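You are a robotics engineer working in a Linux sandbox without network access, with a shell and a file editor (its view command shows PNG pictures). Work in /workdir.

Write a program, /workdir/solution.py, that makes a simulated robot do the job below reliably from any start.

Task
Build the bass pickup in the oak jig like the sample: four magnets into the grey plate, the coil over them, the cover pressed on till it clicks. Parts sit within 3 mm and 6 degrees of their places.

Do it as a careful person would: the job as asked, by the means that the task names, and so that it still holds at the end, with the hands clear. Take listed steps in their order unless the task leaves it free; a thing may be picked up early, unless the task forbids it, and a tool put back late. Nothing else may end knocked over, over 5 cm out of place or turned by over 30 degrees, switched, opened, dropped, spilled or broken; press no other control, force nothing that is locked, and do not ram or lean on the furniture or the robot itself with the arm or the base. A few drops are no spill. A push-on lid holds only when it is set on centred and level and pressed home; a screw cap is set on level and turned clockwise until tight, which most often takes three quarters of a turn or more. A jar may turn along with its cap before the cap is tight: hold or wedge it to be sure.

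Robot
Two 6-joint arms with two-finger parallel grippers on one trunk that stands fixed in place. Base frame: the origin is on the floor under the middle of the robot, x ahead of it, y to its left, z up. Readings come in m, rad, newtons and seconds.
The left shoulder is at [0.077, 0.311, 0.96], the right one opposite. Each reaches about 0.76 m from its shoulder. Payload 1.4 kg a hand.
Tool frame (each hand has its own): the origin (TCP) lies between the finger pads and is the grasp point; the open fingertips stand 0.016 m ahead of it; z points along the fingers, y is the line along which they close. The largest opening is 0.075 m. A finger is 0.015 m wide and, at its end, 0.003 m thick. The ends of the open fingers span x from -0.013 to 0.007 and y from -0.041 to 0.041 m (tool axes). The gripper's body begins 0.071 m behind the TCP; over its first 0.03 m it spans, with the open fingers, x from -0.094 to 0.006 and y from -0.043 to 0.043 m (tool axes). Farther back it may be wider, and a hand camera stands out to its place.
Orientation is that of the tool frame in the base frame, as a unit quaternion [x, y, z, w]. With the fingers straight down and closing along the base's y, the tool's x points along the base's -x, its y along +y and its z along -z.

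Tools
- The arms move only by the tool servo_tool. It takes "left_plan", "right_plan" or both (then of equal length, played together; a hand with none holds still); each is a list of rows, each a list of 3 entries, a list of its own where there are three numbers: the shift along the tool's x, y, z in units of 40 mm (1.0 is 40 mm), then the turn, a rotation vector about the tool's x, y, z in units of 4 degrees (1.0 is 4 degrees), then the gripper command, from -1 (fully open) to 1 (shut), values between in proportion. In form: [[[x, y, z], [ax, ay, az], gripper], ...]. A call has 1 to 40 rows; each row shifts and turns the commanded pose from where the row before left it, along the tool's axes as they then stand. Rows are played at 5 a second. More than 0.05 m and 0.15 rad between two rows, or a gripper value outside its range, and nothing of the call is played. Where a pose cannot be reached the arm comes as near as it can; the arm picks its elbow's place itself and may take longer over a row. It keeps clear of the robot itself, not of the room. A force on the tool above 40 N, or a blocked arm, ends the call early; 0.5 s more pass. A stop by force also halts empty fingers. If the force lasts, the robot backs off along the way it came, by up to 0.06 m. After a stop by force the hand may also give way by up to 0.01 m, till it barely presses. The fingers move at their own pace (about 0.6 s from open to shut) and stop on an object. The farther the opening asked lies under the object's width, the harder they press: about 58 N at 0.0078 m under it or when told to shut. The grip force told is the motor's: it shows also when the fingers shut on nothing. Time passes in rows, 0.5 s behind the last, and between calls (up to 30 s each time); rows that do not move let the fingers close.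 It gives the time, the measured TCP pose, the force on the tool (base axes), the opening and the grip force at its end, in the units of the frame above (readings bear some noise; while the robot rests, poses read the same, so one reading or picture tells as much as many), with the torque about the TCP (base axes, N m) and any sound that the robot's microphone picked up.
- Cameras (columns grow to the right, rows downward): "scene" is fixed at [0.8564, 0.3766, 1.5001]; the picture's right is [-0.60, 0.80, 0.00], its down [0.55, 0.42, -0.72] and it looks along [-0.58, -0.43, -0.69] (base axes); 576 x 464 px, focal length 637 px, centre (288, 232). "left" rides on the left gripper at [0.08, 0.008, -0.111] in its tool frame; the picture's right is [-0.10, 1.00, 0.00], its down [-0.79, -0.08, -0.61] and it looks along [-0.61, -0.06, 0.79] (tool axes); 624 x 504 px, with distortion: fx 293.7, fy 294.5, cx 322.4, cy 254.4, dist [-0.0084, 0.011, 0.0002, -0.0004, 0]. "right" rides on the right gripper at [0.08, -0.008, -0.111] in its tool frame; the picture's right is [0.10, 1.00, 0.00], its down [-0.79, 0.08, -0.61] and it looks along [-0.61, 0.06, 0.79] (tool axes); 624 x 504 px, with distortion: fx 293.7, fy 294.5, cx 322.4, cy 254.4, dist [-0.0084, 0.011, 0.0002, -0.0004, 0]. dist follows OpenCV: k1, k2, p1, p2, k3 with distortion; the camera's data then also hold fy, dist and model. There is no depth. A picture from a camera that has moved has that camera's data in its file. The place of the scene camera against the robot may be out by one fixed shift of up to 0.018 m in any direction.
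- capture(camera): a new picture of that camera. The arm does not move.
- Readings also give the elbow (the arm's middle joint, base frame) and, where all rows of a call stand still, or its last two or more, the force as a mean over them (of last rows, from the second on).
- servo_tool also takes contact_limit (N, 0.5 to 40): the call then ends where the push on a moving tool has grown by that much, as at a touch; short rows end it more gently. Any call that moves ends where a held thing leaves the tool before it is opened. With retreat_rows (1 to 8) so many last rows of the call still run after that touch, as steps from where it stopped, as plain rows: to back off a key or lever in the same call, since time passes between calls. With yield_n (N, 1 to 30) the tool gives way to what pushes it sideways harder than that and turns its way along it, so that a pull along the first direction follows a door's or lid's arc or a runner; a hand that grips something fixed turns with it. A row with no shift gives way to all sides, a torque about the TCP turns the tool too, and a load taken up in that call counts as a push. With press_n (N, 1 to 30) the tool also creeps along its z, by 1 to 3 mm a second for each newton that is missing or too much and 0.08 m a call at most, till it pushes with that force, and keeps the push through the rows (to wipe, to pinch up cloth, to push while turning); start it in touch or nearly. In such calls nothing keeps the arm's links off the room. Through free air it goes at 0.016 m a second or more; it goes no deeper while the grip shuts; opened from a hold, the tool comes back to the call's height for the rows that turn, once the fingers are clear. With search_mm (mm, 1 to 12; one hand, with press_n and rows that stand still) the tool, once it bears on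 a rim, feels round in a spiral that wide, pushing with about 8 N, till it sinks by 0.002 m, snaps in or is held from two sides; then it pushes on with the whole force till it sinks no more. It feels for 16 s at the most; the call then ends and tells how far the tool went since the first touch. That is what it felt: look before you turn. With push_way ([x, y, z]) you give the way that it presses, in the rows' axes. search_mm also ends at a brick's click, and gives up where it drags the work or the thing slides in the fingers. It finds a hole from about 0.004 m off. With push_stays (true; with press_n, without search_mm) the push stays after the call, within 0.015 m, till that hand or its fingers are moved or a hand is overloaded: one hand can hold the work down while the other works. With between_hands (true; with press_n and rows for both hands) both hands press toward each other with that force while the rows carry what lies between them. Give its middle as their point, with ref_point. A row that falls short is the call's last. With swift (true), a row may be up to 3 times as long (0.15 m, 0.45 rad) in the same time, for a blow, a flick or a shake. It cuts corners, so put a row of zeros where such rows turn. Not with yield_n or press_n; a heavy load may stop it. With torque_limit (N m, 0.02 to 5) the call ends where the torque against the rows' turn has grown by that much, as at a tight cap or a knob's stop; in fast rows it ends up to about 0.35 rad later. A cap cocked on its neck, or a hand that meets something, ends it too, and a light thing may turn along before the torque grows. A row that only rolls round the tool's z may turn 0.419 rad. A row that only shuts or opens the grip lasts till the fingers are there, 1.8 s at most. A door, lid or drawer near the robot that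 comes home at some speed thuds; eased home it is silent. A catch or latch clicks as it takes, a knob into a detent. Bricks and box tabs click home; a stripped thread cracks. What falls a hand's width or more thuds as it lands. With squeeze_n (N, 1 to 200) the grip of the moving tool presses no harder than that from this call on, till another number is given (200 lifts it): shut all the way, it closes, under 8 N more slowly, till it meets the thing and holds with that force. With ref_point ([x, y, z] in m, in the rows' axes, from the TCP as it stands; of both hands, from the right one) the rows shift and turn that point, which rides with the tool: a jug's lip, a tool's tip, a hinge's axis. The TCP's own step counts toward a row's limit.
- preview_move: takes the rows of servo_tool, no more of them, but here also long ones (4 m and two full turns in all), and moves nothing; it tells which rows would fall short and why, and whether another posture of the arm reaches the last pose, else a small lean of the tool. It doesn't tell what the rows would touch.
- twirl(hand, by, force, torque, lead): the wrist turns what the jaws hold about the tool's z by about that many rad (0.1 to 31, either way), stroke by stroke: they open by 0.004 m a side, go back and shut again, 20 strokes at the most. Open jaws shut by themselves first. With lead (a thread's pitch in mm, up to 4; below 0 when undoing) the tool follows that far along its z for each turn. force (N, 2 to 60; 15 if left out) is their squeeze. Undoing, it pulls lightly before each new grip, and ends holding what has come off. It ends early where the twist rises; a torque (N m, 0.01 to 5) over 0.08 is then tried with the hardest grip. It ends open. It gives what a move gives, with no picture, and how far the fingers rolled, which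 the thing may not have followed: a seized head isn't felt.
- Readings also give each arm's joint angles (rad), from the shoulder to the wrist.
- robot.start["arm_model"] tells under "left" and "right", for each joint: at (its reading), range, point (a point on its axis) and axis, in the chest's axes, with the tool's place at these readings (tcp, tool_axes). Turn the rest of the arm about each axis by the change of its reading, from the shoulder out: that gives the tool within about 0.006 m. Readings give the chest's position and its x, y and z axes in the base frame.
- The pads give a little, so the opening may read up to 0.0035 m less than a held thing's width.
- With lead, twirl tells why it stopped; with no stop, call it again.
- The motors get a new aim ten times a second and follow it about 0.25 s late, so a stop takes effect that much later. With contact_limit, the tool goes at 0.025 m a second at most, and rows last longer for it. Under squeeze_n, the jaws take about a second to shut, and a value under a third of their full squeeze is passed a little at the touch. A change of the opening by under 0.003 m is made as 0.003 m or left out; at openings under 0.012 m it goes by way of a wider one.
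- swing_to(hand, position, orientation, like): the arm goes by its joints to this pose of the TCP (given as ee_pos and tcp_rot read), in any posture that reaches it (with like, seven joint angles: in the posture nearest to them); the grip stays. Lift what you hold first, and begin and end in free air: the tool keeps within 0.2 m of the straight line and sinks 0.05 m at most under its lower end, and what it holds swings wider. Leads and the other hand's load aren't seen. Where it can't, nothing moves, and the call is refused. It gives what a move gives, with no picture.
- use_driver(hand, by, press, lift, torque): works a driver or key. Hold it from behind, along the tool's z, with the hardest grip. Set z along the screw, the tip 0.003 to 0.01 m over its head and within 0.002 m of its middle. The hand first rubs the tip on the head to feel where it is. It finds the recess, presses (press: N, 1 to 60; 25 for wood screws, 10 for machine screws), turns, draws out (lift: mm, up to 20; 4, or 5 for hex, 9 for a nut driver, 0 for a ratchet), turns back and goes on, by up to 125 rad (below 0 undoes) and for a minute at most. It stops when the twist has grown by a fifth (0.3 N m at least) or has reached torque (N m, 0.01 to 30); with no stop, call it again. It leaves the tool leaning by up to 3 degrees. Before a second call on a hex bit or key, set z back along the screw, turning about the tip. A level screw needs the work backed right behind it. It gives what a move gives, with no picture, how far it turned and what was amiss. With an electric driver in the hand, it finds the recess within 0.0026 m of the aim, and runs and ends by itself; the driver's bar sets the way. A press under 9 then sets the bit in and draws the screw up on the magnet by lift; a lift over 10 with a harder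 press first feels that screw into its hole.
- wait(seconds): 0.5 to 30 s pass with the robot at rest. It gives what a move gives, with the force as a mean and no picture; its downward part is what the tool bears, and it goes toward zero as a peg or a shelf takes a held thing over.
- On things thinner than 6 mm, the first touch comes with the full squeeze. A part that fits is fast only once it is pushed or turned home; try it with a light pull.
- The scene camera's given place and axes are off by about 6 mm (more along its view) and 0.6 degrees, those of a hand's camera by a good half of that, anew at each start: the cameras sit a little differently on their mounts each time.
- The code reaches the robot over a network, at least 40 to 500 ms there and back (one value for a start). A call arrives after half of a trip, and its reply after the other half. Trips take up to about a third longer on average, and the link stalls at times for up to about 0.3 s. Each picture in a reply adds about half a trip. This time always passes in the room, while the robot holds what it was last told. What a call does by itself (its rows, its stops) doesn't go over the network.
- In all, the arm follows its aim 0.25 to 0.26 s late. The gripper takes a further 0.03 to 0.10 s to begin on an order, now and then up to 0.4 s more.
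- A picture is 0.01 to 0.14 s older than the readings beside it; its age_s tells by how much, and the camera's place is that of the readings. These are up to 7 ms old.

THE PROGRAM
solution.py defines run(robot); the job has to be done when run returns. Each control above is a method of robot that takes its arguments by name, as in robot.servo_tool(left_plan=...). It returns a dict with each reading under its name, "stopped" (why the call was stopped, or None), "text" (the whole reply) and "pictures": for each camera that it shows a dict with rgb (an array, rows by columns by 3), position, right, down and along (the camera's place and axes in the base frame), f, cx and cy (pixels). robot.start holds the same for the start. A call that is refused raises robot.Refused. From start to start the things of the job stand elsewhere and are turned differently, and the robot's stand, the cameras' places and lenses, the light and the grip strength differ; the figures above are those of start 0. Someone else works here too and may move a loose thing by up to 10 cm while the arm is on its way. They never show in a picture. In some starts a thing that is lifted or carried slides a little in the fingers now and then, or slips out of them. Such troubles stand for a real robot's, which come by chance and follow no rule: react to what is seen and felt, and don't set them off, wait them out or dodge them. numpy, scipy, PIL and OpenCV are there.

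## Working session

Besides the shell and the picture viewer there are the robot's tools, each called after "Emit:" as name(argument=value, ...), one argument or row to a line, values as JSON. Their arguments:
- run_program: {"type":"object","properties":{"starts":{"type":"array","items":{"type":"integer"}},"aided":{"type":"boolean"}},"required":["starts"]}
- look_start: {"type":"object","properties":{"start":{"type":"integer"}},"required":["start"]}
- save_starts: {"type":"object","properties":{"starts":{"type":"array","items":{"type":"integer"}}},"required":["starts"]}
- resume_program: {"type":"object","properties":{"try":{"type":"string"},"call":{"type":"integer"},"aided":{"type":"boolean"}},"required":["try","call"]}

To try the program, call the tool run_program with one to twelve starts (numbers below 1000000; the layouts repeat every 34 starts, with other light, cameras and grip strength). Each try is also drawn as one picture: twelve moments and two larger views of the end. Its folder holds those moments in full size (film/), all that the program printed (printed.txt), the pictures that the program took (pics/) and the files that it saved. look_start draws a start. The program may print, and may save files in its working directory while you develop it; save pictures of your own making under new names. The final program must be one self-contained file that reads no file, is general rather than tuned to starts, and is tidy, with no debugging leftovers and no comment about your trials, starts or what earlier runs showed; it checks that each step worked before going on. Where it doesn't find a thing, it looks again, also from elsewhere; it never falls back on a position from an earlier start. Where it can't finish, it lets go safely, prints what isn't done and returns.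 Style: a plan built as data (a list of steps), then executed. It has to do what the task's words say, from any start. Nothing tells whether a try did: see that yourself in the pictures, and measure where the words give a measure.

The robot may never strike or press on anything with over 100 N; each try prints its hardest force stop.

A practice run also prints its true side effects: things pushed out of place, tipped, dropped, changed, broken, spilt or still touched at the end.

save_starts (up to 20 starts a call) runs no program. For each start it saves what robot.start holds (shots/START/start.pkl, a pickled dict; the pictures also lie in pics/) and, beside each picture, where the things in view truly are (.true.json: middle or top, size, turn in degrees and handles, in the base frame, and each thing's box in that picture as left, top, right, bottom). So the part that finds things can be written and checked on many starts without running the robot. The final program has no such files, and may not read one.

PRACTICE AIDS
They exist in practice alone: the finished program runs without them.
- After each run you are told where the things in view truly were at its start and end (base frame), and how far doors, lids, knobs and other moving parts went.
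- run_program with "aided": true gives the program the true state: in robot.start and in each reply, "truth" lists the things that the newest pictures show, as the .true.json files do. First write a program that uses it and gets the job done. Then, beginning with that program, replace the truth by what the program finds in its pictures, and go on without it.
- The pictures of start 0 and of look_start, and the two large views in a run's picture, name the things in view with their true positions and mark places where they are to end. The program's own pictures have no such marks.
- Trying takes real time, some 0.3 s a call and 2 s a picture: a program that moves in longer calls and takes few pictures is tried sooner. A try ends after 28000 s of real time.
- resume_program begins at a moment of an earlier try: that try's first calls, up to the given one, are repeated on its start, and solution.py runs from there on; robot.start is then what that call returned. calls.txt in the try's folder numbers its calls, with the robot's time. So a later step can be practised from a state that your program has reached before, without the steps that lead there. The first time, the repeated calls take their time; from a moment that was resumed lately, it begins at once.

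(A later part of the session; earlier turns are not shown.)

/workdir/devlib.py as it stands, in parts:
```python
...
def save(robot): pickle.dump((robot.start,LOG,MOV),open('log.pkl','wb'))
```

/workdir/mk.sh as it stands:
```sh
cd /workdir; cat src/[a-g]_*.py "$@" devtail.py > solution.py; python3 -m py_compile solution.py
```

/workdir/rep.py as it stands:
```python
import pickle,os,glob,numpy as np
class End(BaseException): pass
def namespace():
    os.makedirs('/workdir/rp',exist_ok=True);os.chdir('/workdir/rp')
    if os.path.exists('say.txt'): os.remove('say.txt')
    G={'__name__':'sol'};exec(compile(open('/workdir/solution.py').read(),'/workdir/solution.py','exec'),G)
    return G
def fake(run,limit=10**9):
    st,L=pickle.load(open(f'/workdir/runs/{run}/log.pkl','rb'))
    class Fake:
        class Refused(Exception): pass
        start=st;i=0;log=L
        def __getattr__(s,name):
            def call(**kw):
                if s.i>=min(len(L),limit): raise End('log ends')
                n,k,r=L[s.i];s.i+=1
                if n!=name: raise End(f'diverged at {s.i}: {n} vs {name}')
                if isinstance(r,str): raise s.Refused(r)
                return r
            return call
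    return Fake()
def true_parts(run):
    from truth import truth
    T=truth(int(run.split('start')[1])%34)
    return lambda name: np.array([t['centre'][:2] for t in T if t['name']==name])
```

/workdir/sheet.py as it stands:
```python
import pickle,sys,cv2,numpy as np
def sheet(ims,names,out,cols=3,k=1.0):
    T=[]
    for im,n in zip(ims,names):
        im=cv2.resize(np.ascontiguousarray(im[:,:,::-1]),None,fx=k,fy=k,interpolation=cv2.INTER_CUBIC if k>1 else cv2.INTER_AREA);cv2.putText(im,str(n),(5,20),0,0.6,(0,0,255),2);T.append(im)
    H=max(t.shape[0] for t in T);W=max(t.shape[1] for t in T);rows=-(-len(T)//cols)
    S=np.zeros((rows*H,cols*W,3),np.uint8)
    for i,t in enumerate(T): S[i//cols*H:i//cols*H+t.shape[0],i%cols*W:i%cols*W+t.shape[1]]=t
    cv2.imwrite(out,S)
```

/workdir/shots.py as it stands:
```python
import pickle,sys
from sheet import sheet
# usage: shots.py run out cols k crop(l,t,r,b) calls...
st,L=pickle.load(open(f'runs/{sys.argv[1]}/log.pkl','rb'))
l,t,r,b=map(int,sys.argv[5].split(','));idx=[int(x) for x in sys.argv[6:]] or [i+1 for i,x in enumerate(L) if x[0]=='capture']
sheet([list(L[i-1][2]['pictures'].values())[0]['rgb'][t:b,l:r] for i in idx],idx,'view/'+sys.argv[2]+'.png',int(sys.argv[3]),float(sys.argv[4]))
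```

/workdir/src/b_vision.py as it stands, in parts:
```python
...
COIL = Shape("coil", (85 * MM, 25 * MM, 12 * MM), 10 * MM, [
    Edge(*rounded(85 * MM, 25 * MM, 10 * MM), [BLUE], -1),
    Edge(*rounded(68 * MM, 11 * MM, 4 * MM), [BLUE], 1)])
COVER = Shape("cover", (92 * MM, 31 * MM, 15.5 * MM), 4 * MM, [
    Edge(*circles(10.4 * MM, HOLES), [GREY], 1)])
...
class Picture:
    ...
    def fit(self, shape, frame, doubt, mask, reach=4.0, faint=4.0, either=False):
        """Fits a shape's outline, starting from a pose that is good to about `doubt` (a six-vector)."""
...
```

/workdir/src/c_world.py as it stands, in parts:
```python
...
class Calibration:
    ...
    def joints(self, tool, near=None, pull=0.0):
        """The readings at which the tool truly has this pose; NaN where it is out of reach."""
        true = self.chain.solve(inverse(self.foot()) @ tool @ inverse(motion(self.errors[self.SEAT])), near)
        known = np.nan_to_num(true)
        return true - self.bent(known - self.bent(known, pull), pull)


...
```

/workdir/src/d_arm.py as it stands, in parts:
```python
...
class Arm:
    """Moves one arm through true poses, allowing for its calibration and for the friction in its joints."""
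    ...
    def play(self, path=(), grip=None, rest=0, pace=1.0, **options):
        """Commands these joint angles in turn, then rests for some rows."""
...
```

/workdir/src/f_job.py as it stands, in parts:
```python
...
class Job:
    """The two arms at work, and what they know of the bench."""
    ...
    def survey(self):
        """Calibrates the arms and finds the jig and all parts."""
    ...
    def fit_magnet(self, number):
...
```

```bash
cd /workdir && awk '/^FIT coil/,0' runs/020_start113/say.txt | grep -v "^       \(jig\|sample\|magnet\)" | cut -c1-210
```

```text
FIT coil None right cost 1.50 -0.08 1.27 lean 0.0 yaws 111.69022850065467 90.46730518512092 tilt 0.0 0.039 0.039
   #156 t=303.8 servo l 28  [0.2191, 0.4685, 1.0004] F [3.7, 1.4, 0.6] op 0.0239 0.1 
   #157 t=304.9 swing l 0  [0.2182, 0.4682, 1.0004] F [2.7, 0.5, 0.2] op 0.0239 0.0 
   #158 t=310.6 servo r 24  [0.3546, -0.0342, 0.8514] F [-3.3, -4.6, 0.5] op 0.0387 0.0 
   #159 capture right
       coil seen 1.00 found 0.97 ok dc 3.5 [-0.3 -0.6  2.9  0.4  0.3 -1.3] [111.7 351.1 -42.8]
   #160 t=312.4 servo r 2  [0.3561, -0.0364, 0.858] F [-1.2, 0.4, -2.8] op 0.0387 0.0 
   #161 t=314.6 servo r 7  [0.3561, -0.0341, 0.8365] F [0.2, 0.4, 1.9] op 0.0387 0.1 
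   #162 capture right
       coil seen 1.00 found 0.98 ok dc 7.3 [ 0.4  0.6  1.   0.6  0.8 -1.6] [111.7 351.1 -42.7]
  aim [-1.46  1.26  1.07] 1.46 [  7.43  15.56   6.07 -10.56   8.77   5.86]
   #163 t=316.4 servo r 2  [0.3583, -0.0373, 0.8448] F [1.7, 2.4, -2.5] op 0.0387 0.0 
   #164 t=318.6 servo r 7  [0.3581, -0.0346, 0.822] F [0.0, 0.1, 1.7] op 0.0387 0.0 
   #165 capture right
       coil seen 1.00 found 0.94 ok dc 1.7 [ 3.1 -0.1  0.5  0.1 -0.3 -0.7] [111.7 351.1 -42.7]
  aim [ 1.05  0.46 -0.02] 1.05 [  5.64  17.35   5.13 -10.24   8.98   3.82]
   #166 t=320.2 swing r 0  [0.3582, -0.035, 0.8222] F [-0.8, -0.9, 0.0] op 0.0387 0.0 
   #167 capture right
       coil seen 1.00 found 0.94 ok dc 6.5 [ 3.4 -4.1  2.   1.2  0.2 -1.3] [111.7 351.2 -42.7]
   #168 t=322.8 servo r 5  [0.3581, -0.0349, 0.8222] F [0.1, 0.4, 0.0] op 0.0236 50.0 
   #169 capture right
  seat [ 2.   -2.53  0.64  0.75  1.27 -0.27]
  load 0.73 0.92 [-0.16 -1.28 -0.62 -0.72  0.11  0.59] 0.0236
   #170 t=325.5 servo r 7  [0.3593, -0.0358, 0.8555] F [-0.2, -0.9, -2.9] op 0.0236 49.9 
   #171 capture right
     TRUE coil [362, -45, 839] y-68 t0
  load 0.73 0.86 [-0.07  0.72 -0.11 -0.17 -0.01  0.29] 0.0236
   #172 t=329.0 servo r 10  [0.4833, -0.0938, 0.8705] F [-8.2, -4.8, -2.0] op 0.0236 50.0 
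   #173 capture right
     TRUE coil [484, -98, 855] y-89 t0
  load 0.73 0.8 [ 0.35  3.07 -0.48 -0.19 -0.01  0.34] 0.0236
   #174 t=330.8 servo r 2  [0.486, -0.0968, 0.8845] F [0.5, 1.1, -3.2] op 0.0236 50.4 
   #175 t=333.0 servo r 7  [0.4844, -0.0917, 0.8597] F [0.4, -0.1, 1.0] op 0.0236 49.9 
   #176 capture right
     TRUE coil [485, -100, 845] y-89 t0
  load 0.73 0.85 [ 0.14 -1.27  1.04 -0.03 -0.01  0.05] 0.0236
  aim [-0.01 -0.42 -0.68] 0.42000000000000004 [  5.8   16.03   7.23 -10.84  -5.87   4.27]
   #177 t=335.0 servo r 3  [0.4869, -0.0948, 0.8813] F [15.0, 9.5, 0.5] op 0.0236 50.1 
   #178 t=338.2 servo r 12  [0.4843, -0.0908, 0.8482] F [0.5, -0.2, 2.4] op 0.0236 49.8 
   #179 capture right
     TRUE coil [485, -99, 833] y-89 t0
  load 0.73 0.95 [ 0.07  1.72 -0.53 -0.01 -0.   -0.03] 0.0236
  over seat 8.239088294745178 [0.19 0.29 8.24]
   #180 t=341.0 servo r 7  [0.4842, -0.0908, 0.842] F [2.9, 0.6, 3.9] op 0.0236 49.7 
   #181 capture right
     TRUE coil [485, -99, 827] y-89 t0
  load 0.73 0.81 [ 0.02 -4.44 -1.81 -0.05 -0.05  0.47] 0.0236
  over seat finally 2.728581302827382
   #182 t=342.6 swing r 0  [0.4836, -0.0915, 0.8427] F [-7.9, -4.2, 0.0] op 0.0236 49.7 
   #183 t=344.4 servo r 4  [0.4842, -0.0919, 0.8427] F [-2.8, -1.4, -1.8] op 0.0387 0.0 
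   #184 t=346.7 servo r 7  [0.4852, -0.0927, 0.8731] F [-1.0, -1.5, -2.8] op 0.0387 0.0 
   #185 capture right
     TRUE magnet [485, -90, 826] y-148 t0
       coil seen 0.65 found 0.94 ok dc 5.4 [-2.5 -0.9 -4.  -0.8 -0.1 -1.8] [ 90.8 476.1 -95.9]
  fitted 3 True [28.5   0.61 16.  ] -0.025166783427288782
  fitted 2 True [ 9.66 -0.04 16.  ] -0.012017620354097229
  fitted 1 True [-9.23 -0.21 16.  ] -0.02671989939635126
  fitted 0 True [-27.84   0.11  16.  ] -0.0541761805977424
  fitted coil True [ 1.25  0.38 12.  ] 0.6621098665239332
direct [np.float64(0.54)]
FIT cover None right cost 0.54 -0.12 0.54 lean 0.0 yaws 95.24266388367788 90.5934450223275 tilt 0.0 0.045 0.045
   #186 t=351.4 servo r 15  [0.3522, -0.2192, 0.8515] F [0.5, 1.1, 2.1] op 0.0446 0.0 
   #187 capture right
       cover seen 1.00 found 0.92 ok dc 3.0 [ 3.9 -4.6 -1.8  0.6  0.  -0.3] [  95.3  343.9 -222.5]
   #188 t=353.2 servo r 2  [0.3522, -0.2221, 0.8608] F [-1.4, 1.1, -3.5] op 0.0446 0.0 
   #189 t=355.4 servo r 7  [0.3512, -0.2186, 0.8372] F [0.5, -1.5, 2.2] op 0.0446 0.1 
   #190 capture right
       cover seen 1.00 found 0.91 ok dc 3.5 [ 2.9 -7.1 -0.5  0.8 -0.1 -0.4] [  95.3  343.9 -222.5]
  aim [-1.09 -0.16 -0.17] 1.09 [  6.18  15.4    7.28 -11.23  -5.39   6.46]
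   #191 t=357.3 servo r 2  [0.3534, -0.2219, 0.8465] F [-0.6, 1.6, -4.4] op 0.0446 0.1 
   #192 t=359.5 servo r 7  [0.3521, -0.2184, 0.8219] F [-0.4, -0.9, 2.1] op 0.0446 0.1 
   #193 capture right
       cover seen 1.00 found 0.98 ok dc 2.7 [ 0.2 -4.8 -1.1  0.   0.6 -0.7] [  95.3  344.  -222.5]
  aim [ 0.    0.24 -0.09] 0.24000000000000002 [  5.5   15.46   6.69 -12.19  -5.87   6.45]
   #194 t=361.1 swing r 0  [0.3521, -0.2189, 0.8221] F [-1.3, -1.3, 0.4] op 0.0446 0.1 
   #195 capture right
       cover seen 1.00 found 0.98 ok dc 2.5 [-0.4 -7.  -2.   0.3  0.4 -0.6] [  95.3  344.  -222.4]
   #196 t=363.8 servo r 5  [0.3521, -0.2187, 0.8222] F [-0.7, -1.3, -0.4] op 0.0301 49.9 
   #197 capture right
     TRUE cover [353, -225, 808] y95 t0
  seat [-2.86 -2.49  1.87 -0.4   0.25  0.18]
  load 1.0 0.97 [-0.07  5.1   2.92 -0.08 -0.04  0.35] 0.0301
   #198 t=366.6 servo r 7  [0.3538, -0.2191, 0.8598] F [4.5, 1.9, -2.4] op 0.0301 50.1 
   #199 capture right
     TRUE cover [354, -224, 845] y95 t0
  load 1.0 0.77 [-0.34  4.99  1.61 -0.37 -0.01 -0.26] 0.0301
   #200 t=371.0 servo r 14  [0.4833, -0.0933, 0.8768] F [-7.4, -5.0, -1.3] op 0.0301 50.2 
   #201 capture right
     TRUE cover [485, -100, 861] y90 t1
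  load 1.0 0.73 [-0.21 10.15 -0.61 -0.36  0.06  0.47] 0.0301
   #202 t=372.7 servo r 2  [0.485, -0.0938, 0.8842] F [-1.9, -0.3, -2.5] op 0.0301 49.8 
   #203 t=375.0 servo r 7  [0.4854, -0.091, 0.8598] F [0.2, 0.2, 1.2] op 0.0301 49.9 
   #204 capture right
     TRUE cover [486, -98, 844] y90 t1
  load 1.0 0.56 [-0.08  4.39  0.18  0.01 -0.12 -0.19] 0.0301
  aim [0.8  0.2  0.89] 0.83 [  4.89  14.5    7.7  -12.91   8.34   4.84]
   #205 t=376.9 servo r 3  [0.4878, -0.0927, 0.887] F [-1.0, -0.2, -1.1] op 0.0301 50.2 
   #206 t=379.2 servo r 7  [0.4835, -0.0919, 0.8537] F [2.5, 1.7, 1.6] op 0.0301 50.5 
   #207 capture right
     TRUE cover [484, -99, 838] y91 t1
  load 1.0 0.61 [ 0.15 -1.58 -0.91 -0.17 -0.06  0.19] 0.0301
  aim [-0.93 -1.52 -5.54] 1.52 [  4.64  13.15  13.58 -15.34   6.23   3.33]
   #208 t=381.2 servo r 3  [0.4867, -0.0931, 0.8835] F [-0.1, 0.1, -2.0] op 0.0301 49.5 
   #209 t=383.4 servo r 7  [0.4854, -0.0907, 0.8608] F [1.9, 0.8, 1.2] op 0.0301 50.0 
   #210 capture right
     TRUE cover [486, -98, 845] y90 t1
  load 1.0 0.5 [ 0.26  9.52  1.73  0.21  0.15 -0.38] 0.0301
  aim [ 0.87 -0.22  1.55] 0.88 [ 6.55  9.51  4.6  -8.36  8.31  5.84]
   #211 t=385.2 servo r 2  [0.4864, -0.0918, 0.878] F [12.1, 6.9, -0.2] op 0.0301 50.1 
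   #212 t=388.5 servo r 12  [0.4834, -0.0918, 0.8457] F [6.3, 3.3, 3.1] op 0.0301 50.0 
   #213 capture right
     TRUE coil [484, -98, 827] y-89 t0 cover [484, -100, 830] y91 t1 magnet [484, -109, 826] y156 t0 magnet [484, -128, 826] y45 t0 magnet [484, -71, 826] y-89 t0 magnet [484, -90, 826] y-154 t0 plate [484, -10
  load 1.0 0.52 [ 0.17  1.62 -0.08  0.16 -0.61 -0.54] 0.0301
  over seat 2.534481706938929 [-0.73 -1.51  2.53]
   #214 t=390.9 servo r 5  [0.4836, -0.0921, 0.8452] F [9.5, 6.1, 5.5] op 0.0301 49.8 
   #215 capture right
     TRUE cover [484, -100, 830] y91 t0
  load 1.0 0.52 [-0.01 -8.87  0.77  0.24 -0.3  -0.59] 0.0301
  over seat finally 2.377900781342257
   #216 t=392.5 swing r 0  [0.4836, -0.0932, 0.8458] F [0.4, 0.4, 0.7] op 0.0301 50.7 
   #217 t=394.4 servo r 4  [0.4834, -0.0927, 0.8458] F [-0.4, 0.0, -0.2] op 0.0453 0.0 
   #218 t=396.6 servo r 7  [0.4835, -0.0935, 0.8764] F [-3.2, -2.2, -2.7] op 0.0453 0.1 
   #219 capture right
  fitted 3 True [28.52  0.62 16.  ] -0.015408037516560101
  fitted 2 True [ 9.75  0.06 16.  ] -0.0022018866871082476
  fitted 1 True [-9.31 -0.09 16.  ] -0.016969927146076976
  fitted 0 True [-27.93   0.14  16.  ] -0.044535260890318944
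  fitted coil False [ 1.23  0.43 12.  ] 0.6572049827881752
  fitted cover False [ 0.54 -0.01 15.5 ] 0.5728207054066818
   #220 t=399.3 servo r 4  [0.4844, -0.0927, 0.8802] F [1.4, 0.5, 0.0] op 0.0 34.1 
   #221 t=400.6 servo r 2  [0.4877, -0.0899, 0.898] F [-4.8, -2.5, -2.6] op 0.0 33.7 
   #222 t=402.8 servo r 7  [0.4831, -0.0857, 0.8639] F [1.2, -0.2, 2.2] op 0.0 34.3 
   #223 capture right
  aim [-0.49  0.17 -1.1 ] 0.49 [  7.19   3.28  20.04 -20.24   7.54   6.31]
   #224 t=404.8 servo r 3 {'press_n': 8, 'push_way': [0.01, 0.01, 1.0]} [0.4839, -0.084, 0.8558] F [-2.9, -3.3, 3.4] op 0.0 33.7 
   #225 t=405.9 swing r 0  [0.484, -0.0851, 0.8568] F [-0.2, -0.9, -0.4] op 0.0 34.9 
['right_gripper_force: 33.7', 'right_joint angles: [0.546, 0.93, 0.0, 0.96, 1.196, 1.559, -1.044]', 'right_elbow: [0.2579, -0.1789, 1.1181]', "right joints allow a turn about the tool's z of: [3.142, -0.873]", 
   #226 capture right
     TRUE magnet [484, -110, 826] y156 t0
tips 0.017127321455570166
   #227 t=407.9 servo r 3 {'press_n': 16, 'push_way': [0.01, 0.0, 1.0]} [0.4855, -0.0854, 0.8553] F [10.0, 6.7, 7.7] op 0.0 34.4 
   #228 t=409.0 swing r 0  [0.4847, -0.085, 0.8563] F [-4.3, -1.9, -0.8] op 0.0 34.8 
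['right_gripper_force: 34.4', 'right_joint angles: [0.543, 0.927, 0.0, 0.969, 1.183, 1.559, -1.045]', 'right_elbow: [0.2581, -0.1809, 1.1179]', "right joints allow a turn about the tool's z of: [3.142, -0.873]"
   #229 capture right
     TRUE coil [484, -99, 827] y-89 t0 cover [485, -100, 830] y91 t0 magnet [485, -110, 826] y156 t0 magnet [485, -128, 826] y45 t0
tips 0.017180251703755367
   #230 t=411.2 servo r 3 {'press_n': 24, 'push_way': [0.01, 0.01, 1.0]} [0.4855, -0.0849, 0.8551] F [2.3, 0.0, 7.6] op 0.0 34.2 
   #231 t=412.3 swing r 0  [0.4851, -0.0843, 0.8565] F [4.5, 2.0, 0.4] op 0.0 34.5 
['right_gripper_force: 34.2', 'right_joint angles: [0.545, 0.922, 0.0, 0.983, 1.173, 1.564, -1.044]', 'right_elbow: [0.2571, -0.181, 1.1201]', "right joints allow a turn about the tool's z of: [3.142, -0.873]",
   #232 capture right
     TRUE magnet [485, -71, 826] y-89 t0 magnet [485, -90, 826] y-154 t0
tips 0.017285193990753678
   #233 t=414.3 servo r 3 {'press_n': 30, 'push_way': [0.01, 0.02, 1.0]} [0.4858, -0.085, 0.8551] F [9.0, 5.9, 10.6] op 0.0 34.3 
   #234 t=415.4 swing r 0  [0.4854, -0.0852, 0.8567] F [-2.7, -1.4, 0.9] op 0.0 34.4 
['right_gripper_force: 34.3', 'right_joint angles: [0.546, 0.916, 0.0, 0.99, 1.164, 1.567, -1.044]', 'right_elbow: [0.256, -0.1811, 1.1211]', "right joints allow a turn about the tool's z of: [3.142, -0.873]", 
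   #235 capture right
     TRUE coil [485, -99, 827] y-89 t0 cover [486, -100, 830] y91 t0
tips 0.017466753790215672
   #236 t=418.2 servo r 7  [0.4849, -0.0852, 0.8858] F [0.8, 0.4, -2.2] op 0.0 34.2 
   #237 capture right
   #238 t=423.6 servo r 18  [0.4884, -0.0945, 0.9121] F [-4.4, -2.4, -2.5] op 0.0 34.7 
   #239 capture right
   #240 t=429.4 servo r 21  [0.2178, -0.4687, 1.0016] F [3.3, -1.9, 2.0] op 0.0 34.4 
   #241 t=430.4 swing r 0  [0.2177, -0.4686, 1.0015] F [0.5, 0.7, -0.1] op 0.0 34.0 
```

View /workdir/runs/020_start113/film.png

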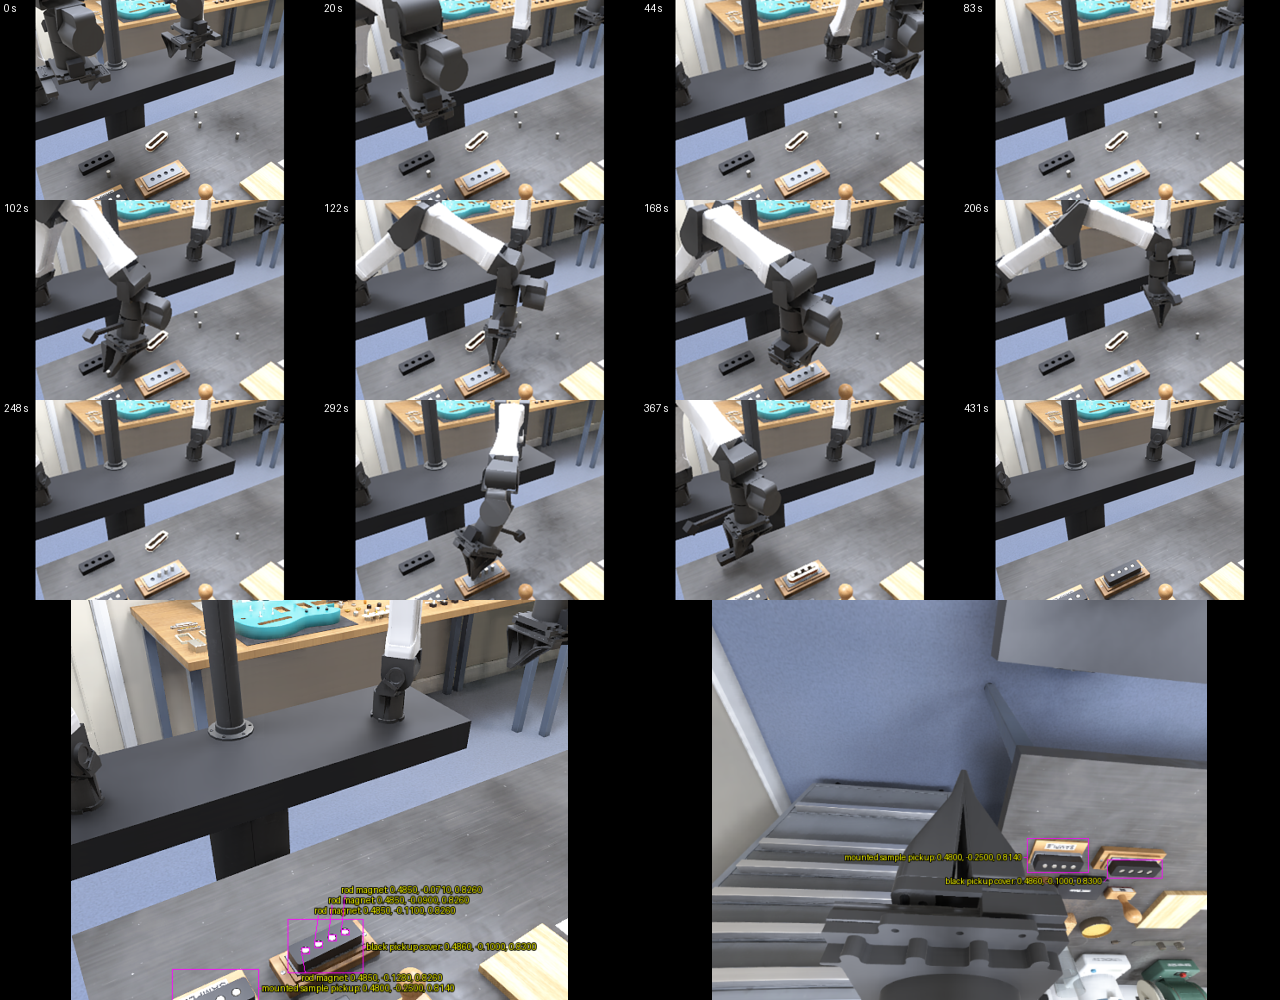

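```bash
cd /workdir && cat > solution.py <<'EOF'
import numpy as np
from scipy.spatial.transform import Rotation
def show(r):
    print([(t['name'][-5:],t['centre'],t['tilt'],t['foot_top_z']) for t in r.get('truth',[]) if t['name'] in ('black pickup cover',)])
def run(robot):
    r=robot.start
    R=Rotation.from_quat([0.707,-0.707,0,0]).as_matrix()
    for f in (6,10,14,18,22,26,30):
        r=robot.servo_tool(right_plan=[[[0,0,0],[0,0,0],1]]*15,press_n=f,push_way=[0,0,1],push_stays=True)
        print(f,r['time'],r['right_ee_pos'],r['right_force'],{k:v for k,v in r.items() if k not in ('text','truth','pictures','time') and not k.startswith(('left','right_','chest','right j'))}, r.get('right_mean force'))
        show(robot.capture(camera='right'))
EOF
```

```text
(no output)
```

Emit:
resume_program(
  try="020_start113",
  call=222,
  aided=true,
)

```text
start 113: the program ran to its end; ended at 433 s after 14 calls; force stops 0; side effects: bp pole2 is still touched; bp cover is still touched; picture: runs/021_start113/film.png
truly, at the start (base frame, m): copper coil middle [0.361, -0.045, 0.806], turned -68.0 degrees; rod magnet middle [0.466, 0.167, 0.81], turned 126.0 degrees; rod magnet middle [0.37, 0.103, 0.81], turned 46.0 degrees; rod magnet middle [0.321, 0.122, 0.81], turned 81.0 degrees; rod magnet middle [0.406, -0.213, 0.81], turned -103.0 degrees; black pickup cover middle [0.352, -0.225, 0.808], turned 95.0 degrees; mounted sample pickup middle [0.48, -0.25, 0.814], turned -90.0 degrees; grey bobbin plate middle [0.485, -0.1, 0.817], turned -90.0 degrees; ink pad lid middle [0.585, -0.165, 0.814], turned to -0.0 degrees (shut 0.0, open 115.0); black ink pad middle [0.587, -0.165, 0.806], turned -90.0 degrees; rubber stamp middle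 [0.6, -0.06, 0.839], turned -90.0 degrees; mahogany offcut middle [0.68, -0.29, 0.822], turned -90.0 degrees
truly, at the end (base frame, m): copper coil middle [0.486, -0.099, 0.827], turned -89.0 degrees; rod magnet middle [0.485, -0.128, 0.826], turned 45.0 degrees; rod magnet middle [0.485, -0.11, 0.826], turned 156.0 degrees; rod magnet middle [0.486, -0.091, 0.826], turned -154.0 degrees; rod magnet middle [0.485, -0.072, 0.826], turned -89.0 degrees; black pickup cover middle [0.486, -0.1, 0.829], turned 90.0 degrees; grey bobbin plate middle [0.486, -0.1, 0.817], turned -90.0 degrees; rubber stamp middle [0.6, -0.06, 0.839], turned -90.0 degrees; ink pad lid middle [0.585, -0.165, 0.814], turned to -0.0 degrees (shut 0.0, open 115.0); black ink pad middle [0.587, -0.165, 0.806], turned -90.0 degrees; mounted sample pickup middle [0.48, -0.25, 0.814], turned -90.0 degrees; mahogany offcut middle [0.68, -0.29, 0.822], turned -90.0 degrees; open wax tin middle [0.76, -0.05, 0.81], turned -105.0 degrees; maple finish sample middle [0.67, 0.12, 0.806], turned -86.0 degrees; white index card middle [0.63, 0.26, 0.8], turned -90.0 degrees
truly, parts that move: ink pad lid turns from 0 (shut) to 115 (open) degrees: -0 at the start, -0 to -0 on the way, -0 at the end; control plate volume knob turns from 0 (shut) to 300 (open) degrees: 0 at the start, 0 to 0 on the way, 0 at the end
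6 406.6 [0.4844, -0.0841, 0.855] [6.8, 4.1, 8.3] {'stopped': None} [5.97, 3.25, 7.02]
[('cover', [0.485, -0.1, 0.83], 0, [0.822, 0.838])]
10 411.0 [0.4853, -0.0842, 0.8542] [4.7, 2.6, 10.5] {'stopped': None} [5.38, 3.29, 11.39]
[('cover', [0.486, -0.101, 0.83], 0, [0.822, 0.838])]
14 415.3 [0.4858, -0.0846, 0.853] [-0.5, 0.4, 15.5] {'stopped': None} [2.55, 2.11, 15.06]
[('cover', [0.486, -0.1, 0.83], 0, [0.822, 0.838])]
18 419.6 [0.4863, -0.0848, 0.8516] [0.2, 2.3, 20.3] {'stopped': None} [0.1, 1.31, 18.84]
[('cover', [0.486, -0.1, 0.829], 1, [0.821, 0.838])]
22 423.9 [0.4864, -0.0846, 0.8505] [0.0, 3.1, 22.9] {'stopped': None, 'heard': 'snap'} [0.94, 2.27, 22.86]
[('cover', [0.486, -0.1, 0.829], 0, [0.821, 0.837])]
26 428.3 [0.4877, -0.0844, 0.8494] [-1.4, 0.7, 26.9] {'stopped': None} [-0.84, 1.58, 26.33]
[('cover', [0.486, -0.1, 0.829], 0, [0.821, 0.837])]
30 432.6 [0.4864, -0.0846, 0.8452] [-6.8, -0.3, 29.3] {'stopped': None} [-5.57, -0.46, 29.46]
[('cover', [0.486, -0.1, 0.829], 0, [0.821, 0.837])]
```

```bash
cd /workdir && sh mk.sh && cat > t9.py <<'EOF'
from rep import *
import sys
G=namespace();globals().update({k:v for k,v in G.items() if not k.startswith('__')})
np.set_printoptions(precision=0,suppress=True,linewidth=200,formatter={'float':lambda v:'%4.0f'%v})
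F=fake(sys.argv[1]);job=Job(F);play=Arm.play;rec=[]
def myplay(self,path=(),*a,**k):
    q0,a0=self.joints.copy(),self.aim.copy()
    play(self,path,*a,**k)
    if sys._getframe(1).f_code.co_name=='descend' and len(path)==5:
        rec.append(np.r_[F.i,self.hand=='left',q0,a0,self.joints,self.aim])
Arm.play=myplay
try:
    job.survey()
    for n in range(4): job.fit_magnet(n)
    job.fit(COIL);job.fit(COVER)
except (End,Trouble) as e: print(e)
rec=np.array(rec);np.save('/workdir/rp/rec.npy',rec)
for r in rec:
    q0,a0,q1,a1=r[2:].reshape(4,6)*1000
    print('%3d'%r[0],'RL'[int(r[1])],'cmd travel',a1-a0,'start lead',a0-q0,'end lead',a1-q1)
EOF
python3 t9.py 020_start113
```

```text
 32 R cmd travel [  14   77   60 -100  -26   18] start lead [   1  -16  -13    8    7  -10] end lead [   2   10    4  -10   -5    2]
 35 R cmd travel [  17   67   53  -96  -24   14] start lead [  -3  -18   -7   10    8   -9] end lead [   5    8   14  -14   -6   -2]
 38 R cmd travel [  17   71   51  -96  -24   13] start lead [  -5  -24   -5    2    9  -12] end lead [   4   10   11   -8   -8   -1]
 49 R cmd travel [  17   51   67  -89  -25   12] start lead [  -6  -27   12   -5    9   -7] end lead [   2   13   14  -16   -4    0]
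 52 R cmd travel [  14   57   70  -96  -21   12] start lead [  -7  -23   -2    4   12  -11] end lead [   0    5   22  -21   -4   -1]
 55 R cmd travel [  13   50   78 -100  -21   12] start lead [  -7  -23   -0   -1   11   -9] end lead [   1   10   17  -16   -5    1]
 67 R cmd travel [  12   40   94 -106   21   12] start lead [  -0  -15   15   -8   -6   -6] end lead [   5   12   11  -11    5    3]
 70 R cmd travel [  14   48   80  -98   19   13] start lead [  -1  -17  -23   14   -7   -7] end lead [   4   17    4   -7    8    4]
 81 R cmd travel [  15   49   79  -97  -19   15] start lead [  -5  -23   -7    8    3   -6] end lead [   3    8   20  -19   -8    3]
 93 R cmd travel [  15   42   90 -103   21   15] start lead [  -1  -20   -1    4   -1   -4] end lead [   6   16    6   -5    7    8]
 96 R cmd travel [  17   50   77  -94   21   18] start lead [  -2  -15   -2    3   -5   -3] end lead [   6   10   17  -16    9    8]
107 R cmd travel [  17   49   81  -98  -21   19] start lead [  -6  -19   -4    1    1   -4] end lead [   2   12    7  -11   -8    4]
110 R cmd travel [  18   50   75  -98  -23   19] start lead [  -5  -24  -14    9    8   -5] end lead [   3   21   -0   -7   -8    9]
113 R cmd travel [  18   57   68  -94  -23   21] start lead [  -7  -24  -14    9    8   -8] end lead [   4   14    5   -7   -4    2]
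127 L cmd travel [  14   86   61 -110   26   18] start lead [  -8  -15   -5   -6   -8   -4] end lead [   3   15    9  -20    8   -0]
130 L cmd travel [  13   80   60 -117   24   10] start lead [  -4   -8  -12    6   -7  -10] end lead [   4   18    7  -18   10   -0]
133 L cmd travel [  15   87   54 -116   25   10] start lead [  -4  -18  -11    9   -7   -3] end lead [   4   16    5  -11    4    2]
136 L cmd travel [  19   88   47 -106   23   16] start lead [  -3  -18   -5    5   -8   -4] end lead [   2   13    8  -17    7   -0]
147 L cmd travel [  19   50   74  -97   24   15] start lead [  -7  -26   15  -13   -9   -3] end lead [   3   16    5  -15    2    3]
161 R cmd travel [  18   65   60  -94   21   18] start lead [ -11  -18  -11    4   -5  -15] end lead [   2   18    7  -11    8    1]
164 R cmd travel [  16   70   54  -92   21   16] start lead [  -6  -16  -10    4   -8   -8] end lead [   3   15    9  -11    6    4]
175 R cmd travel [  16   44   95 -103  -20   17] start lead [  -5  -19  -11    9    6   -4] end lead [   4   11   12  -12   -4    7]
189 R cmd travel [  17   76   63 -107  -20   19] start lead [  -6  -13  -14    6    7   -7] end lead [   2   14    4  -11   -6    7]
192 R cmd travel [  16   81   58 -108  -20   19] start lead [  -7  -15   -6    0    6   -7] end lead [   2   11   12  -14   -6    2]
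203 R cmd travel [  15   43   94 -104   21   17] start lead [  -6  -14  -15   10  -11   -8] end lead [   2   10   18  -16    5    2]
206 R cmd travel [  15   42  100 -107   19   16] start lead [  -4  -26   19   -6   -7   -4] end lead [   4    6    2   -5    7    6]
209 R cmd travel [  17   38   91 -100   21   18] start lead [  -5  -25    0    6   -8  -10] end lead [   5    1   25  -23    6    5]
```

```bash
cd /workdir && python3 shots.py 020_start113 a 5 1.5 190,90,440,370 169 176 181 185 197 201 210 215 219 237
```

```text
(no output)
```

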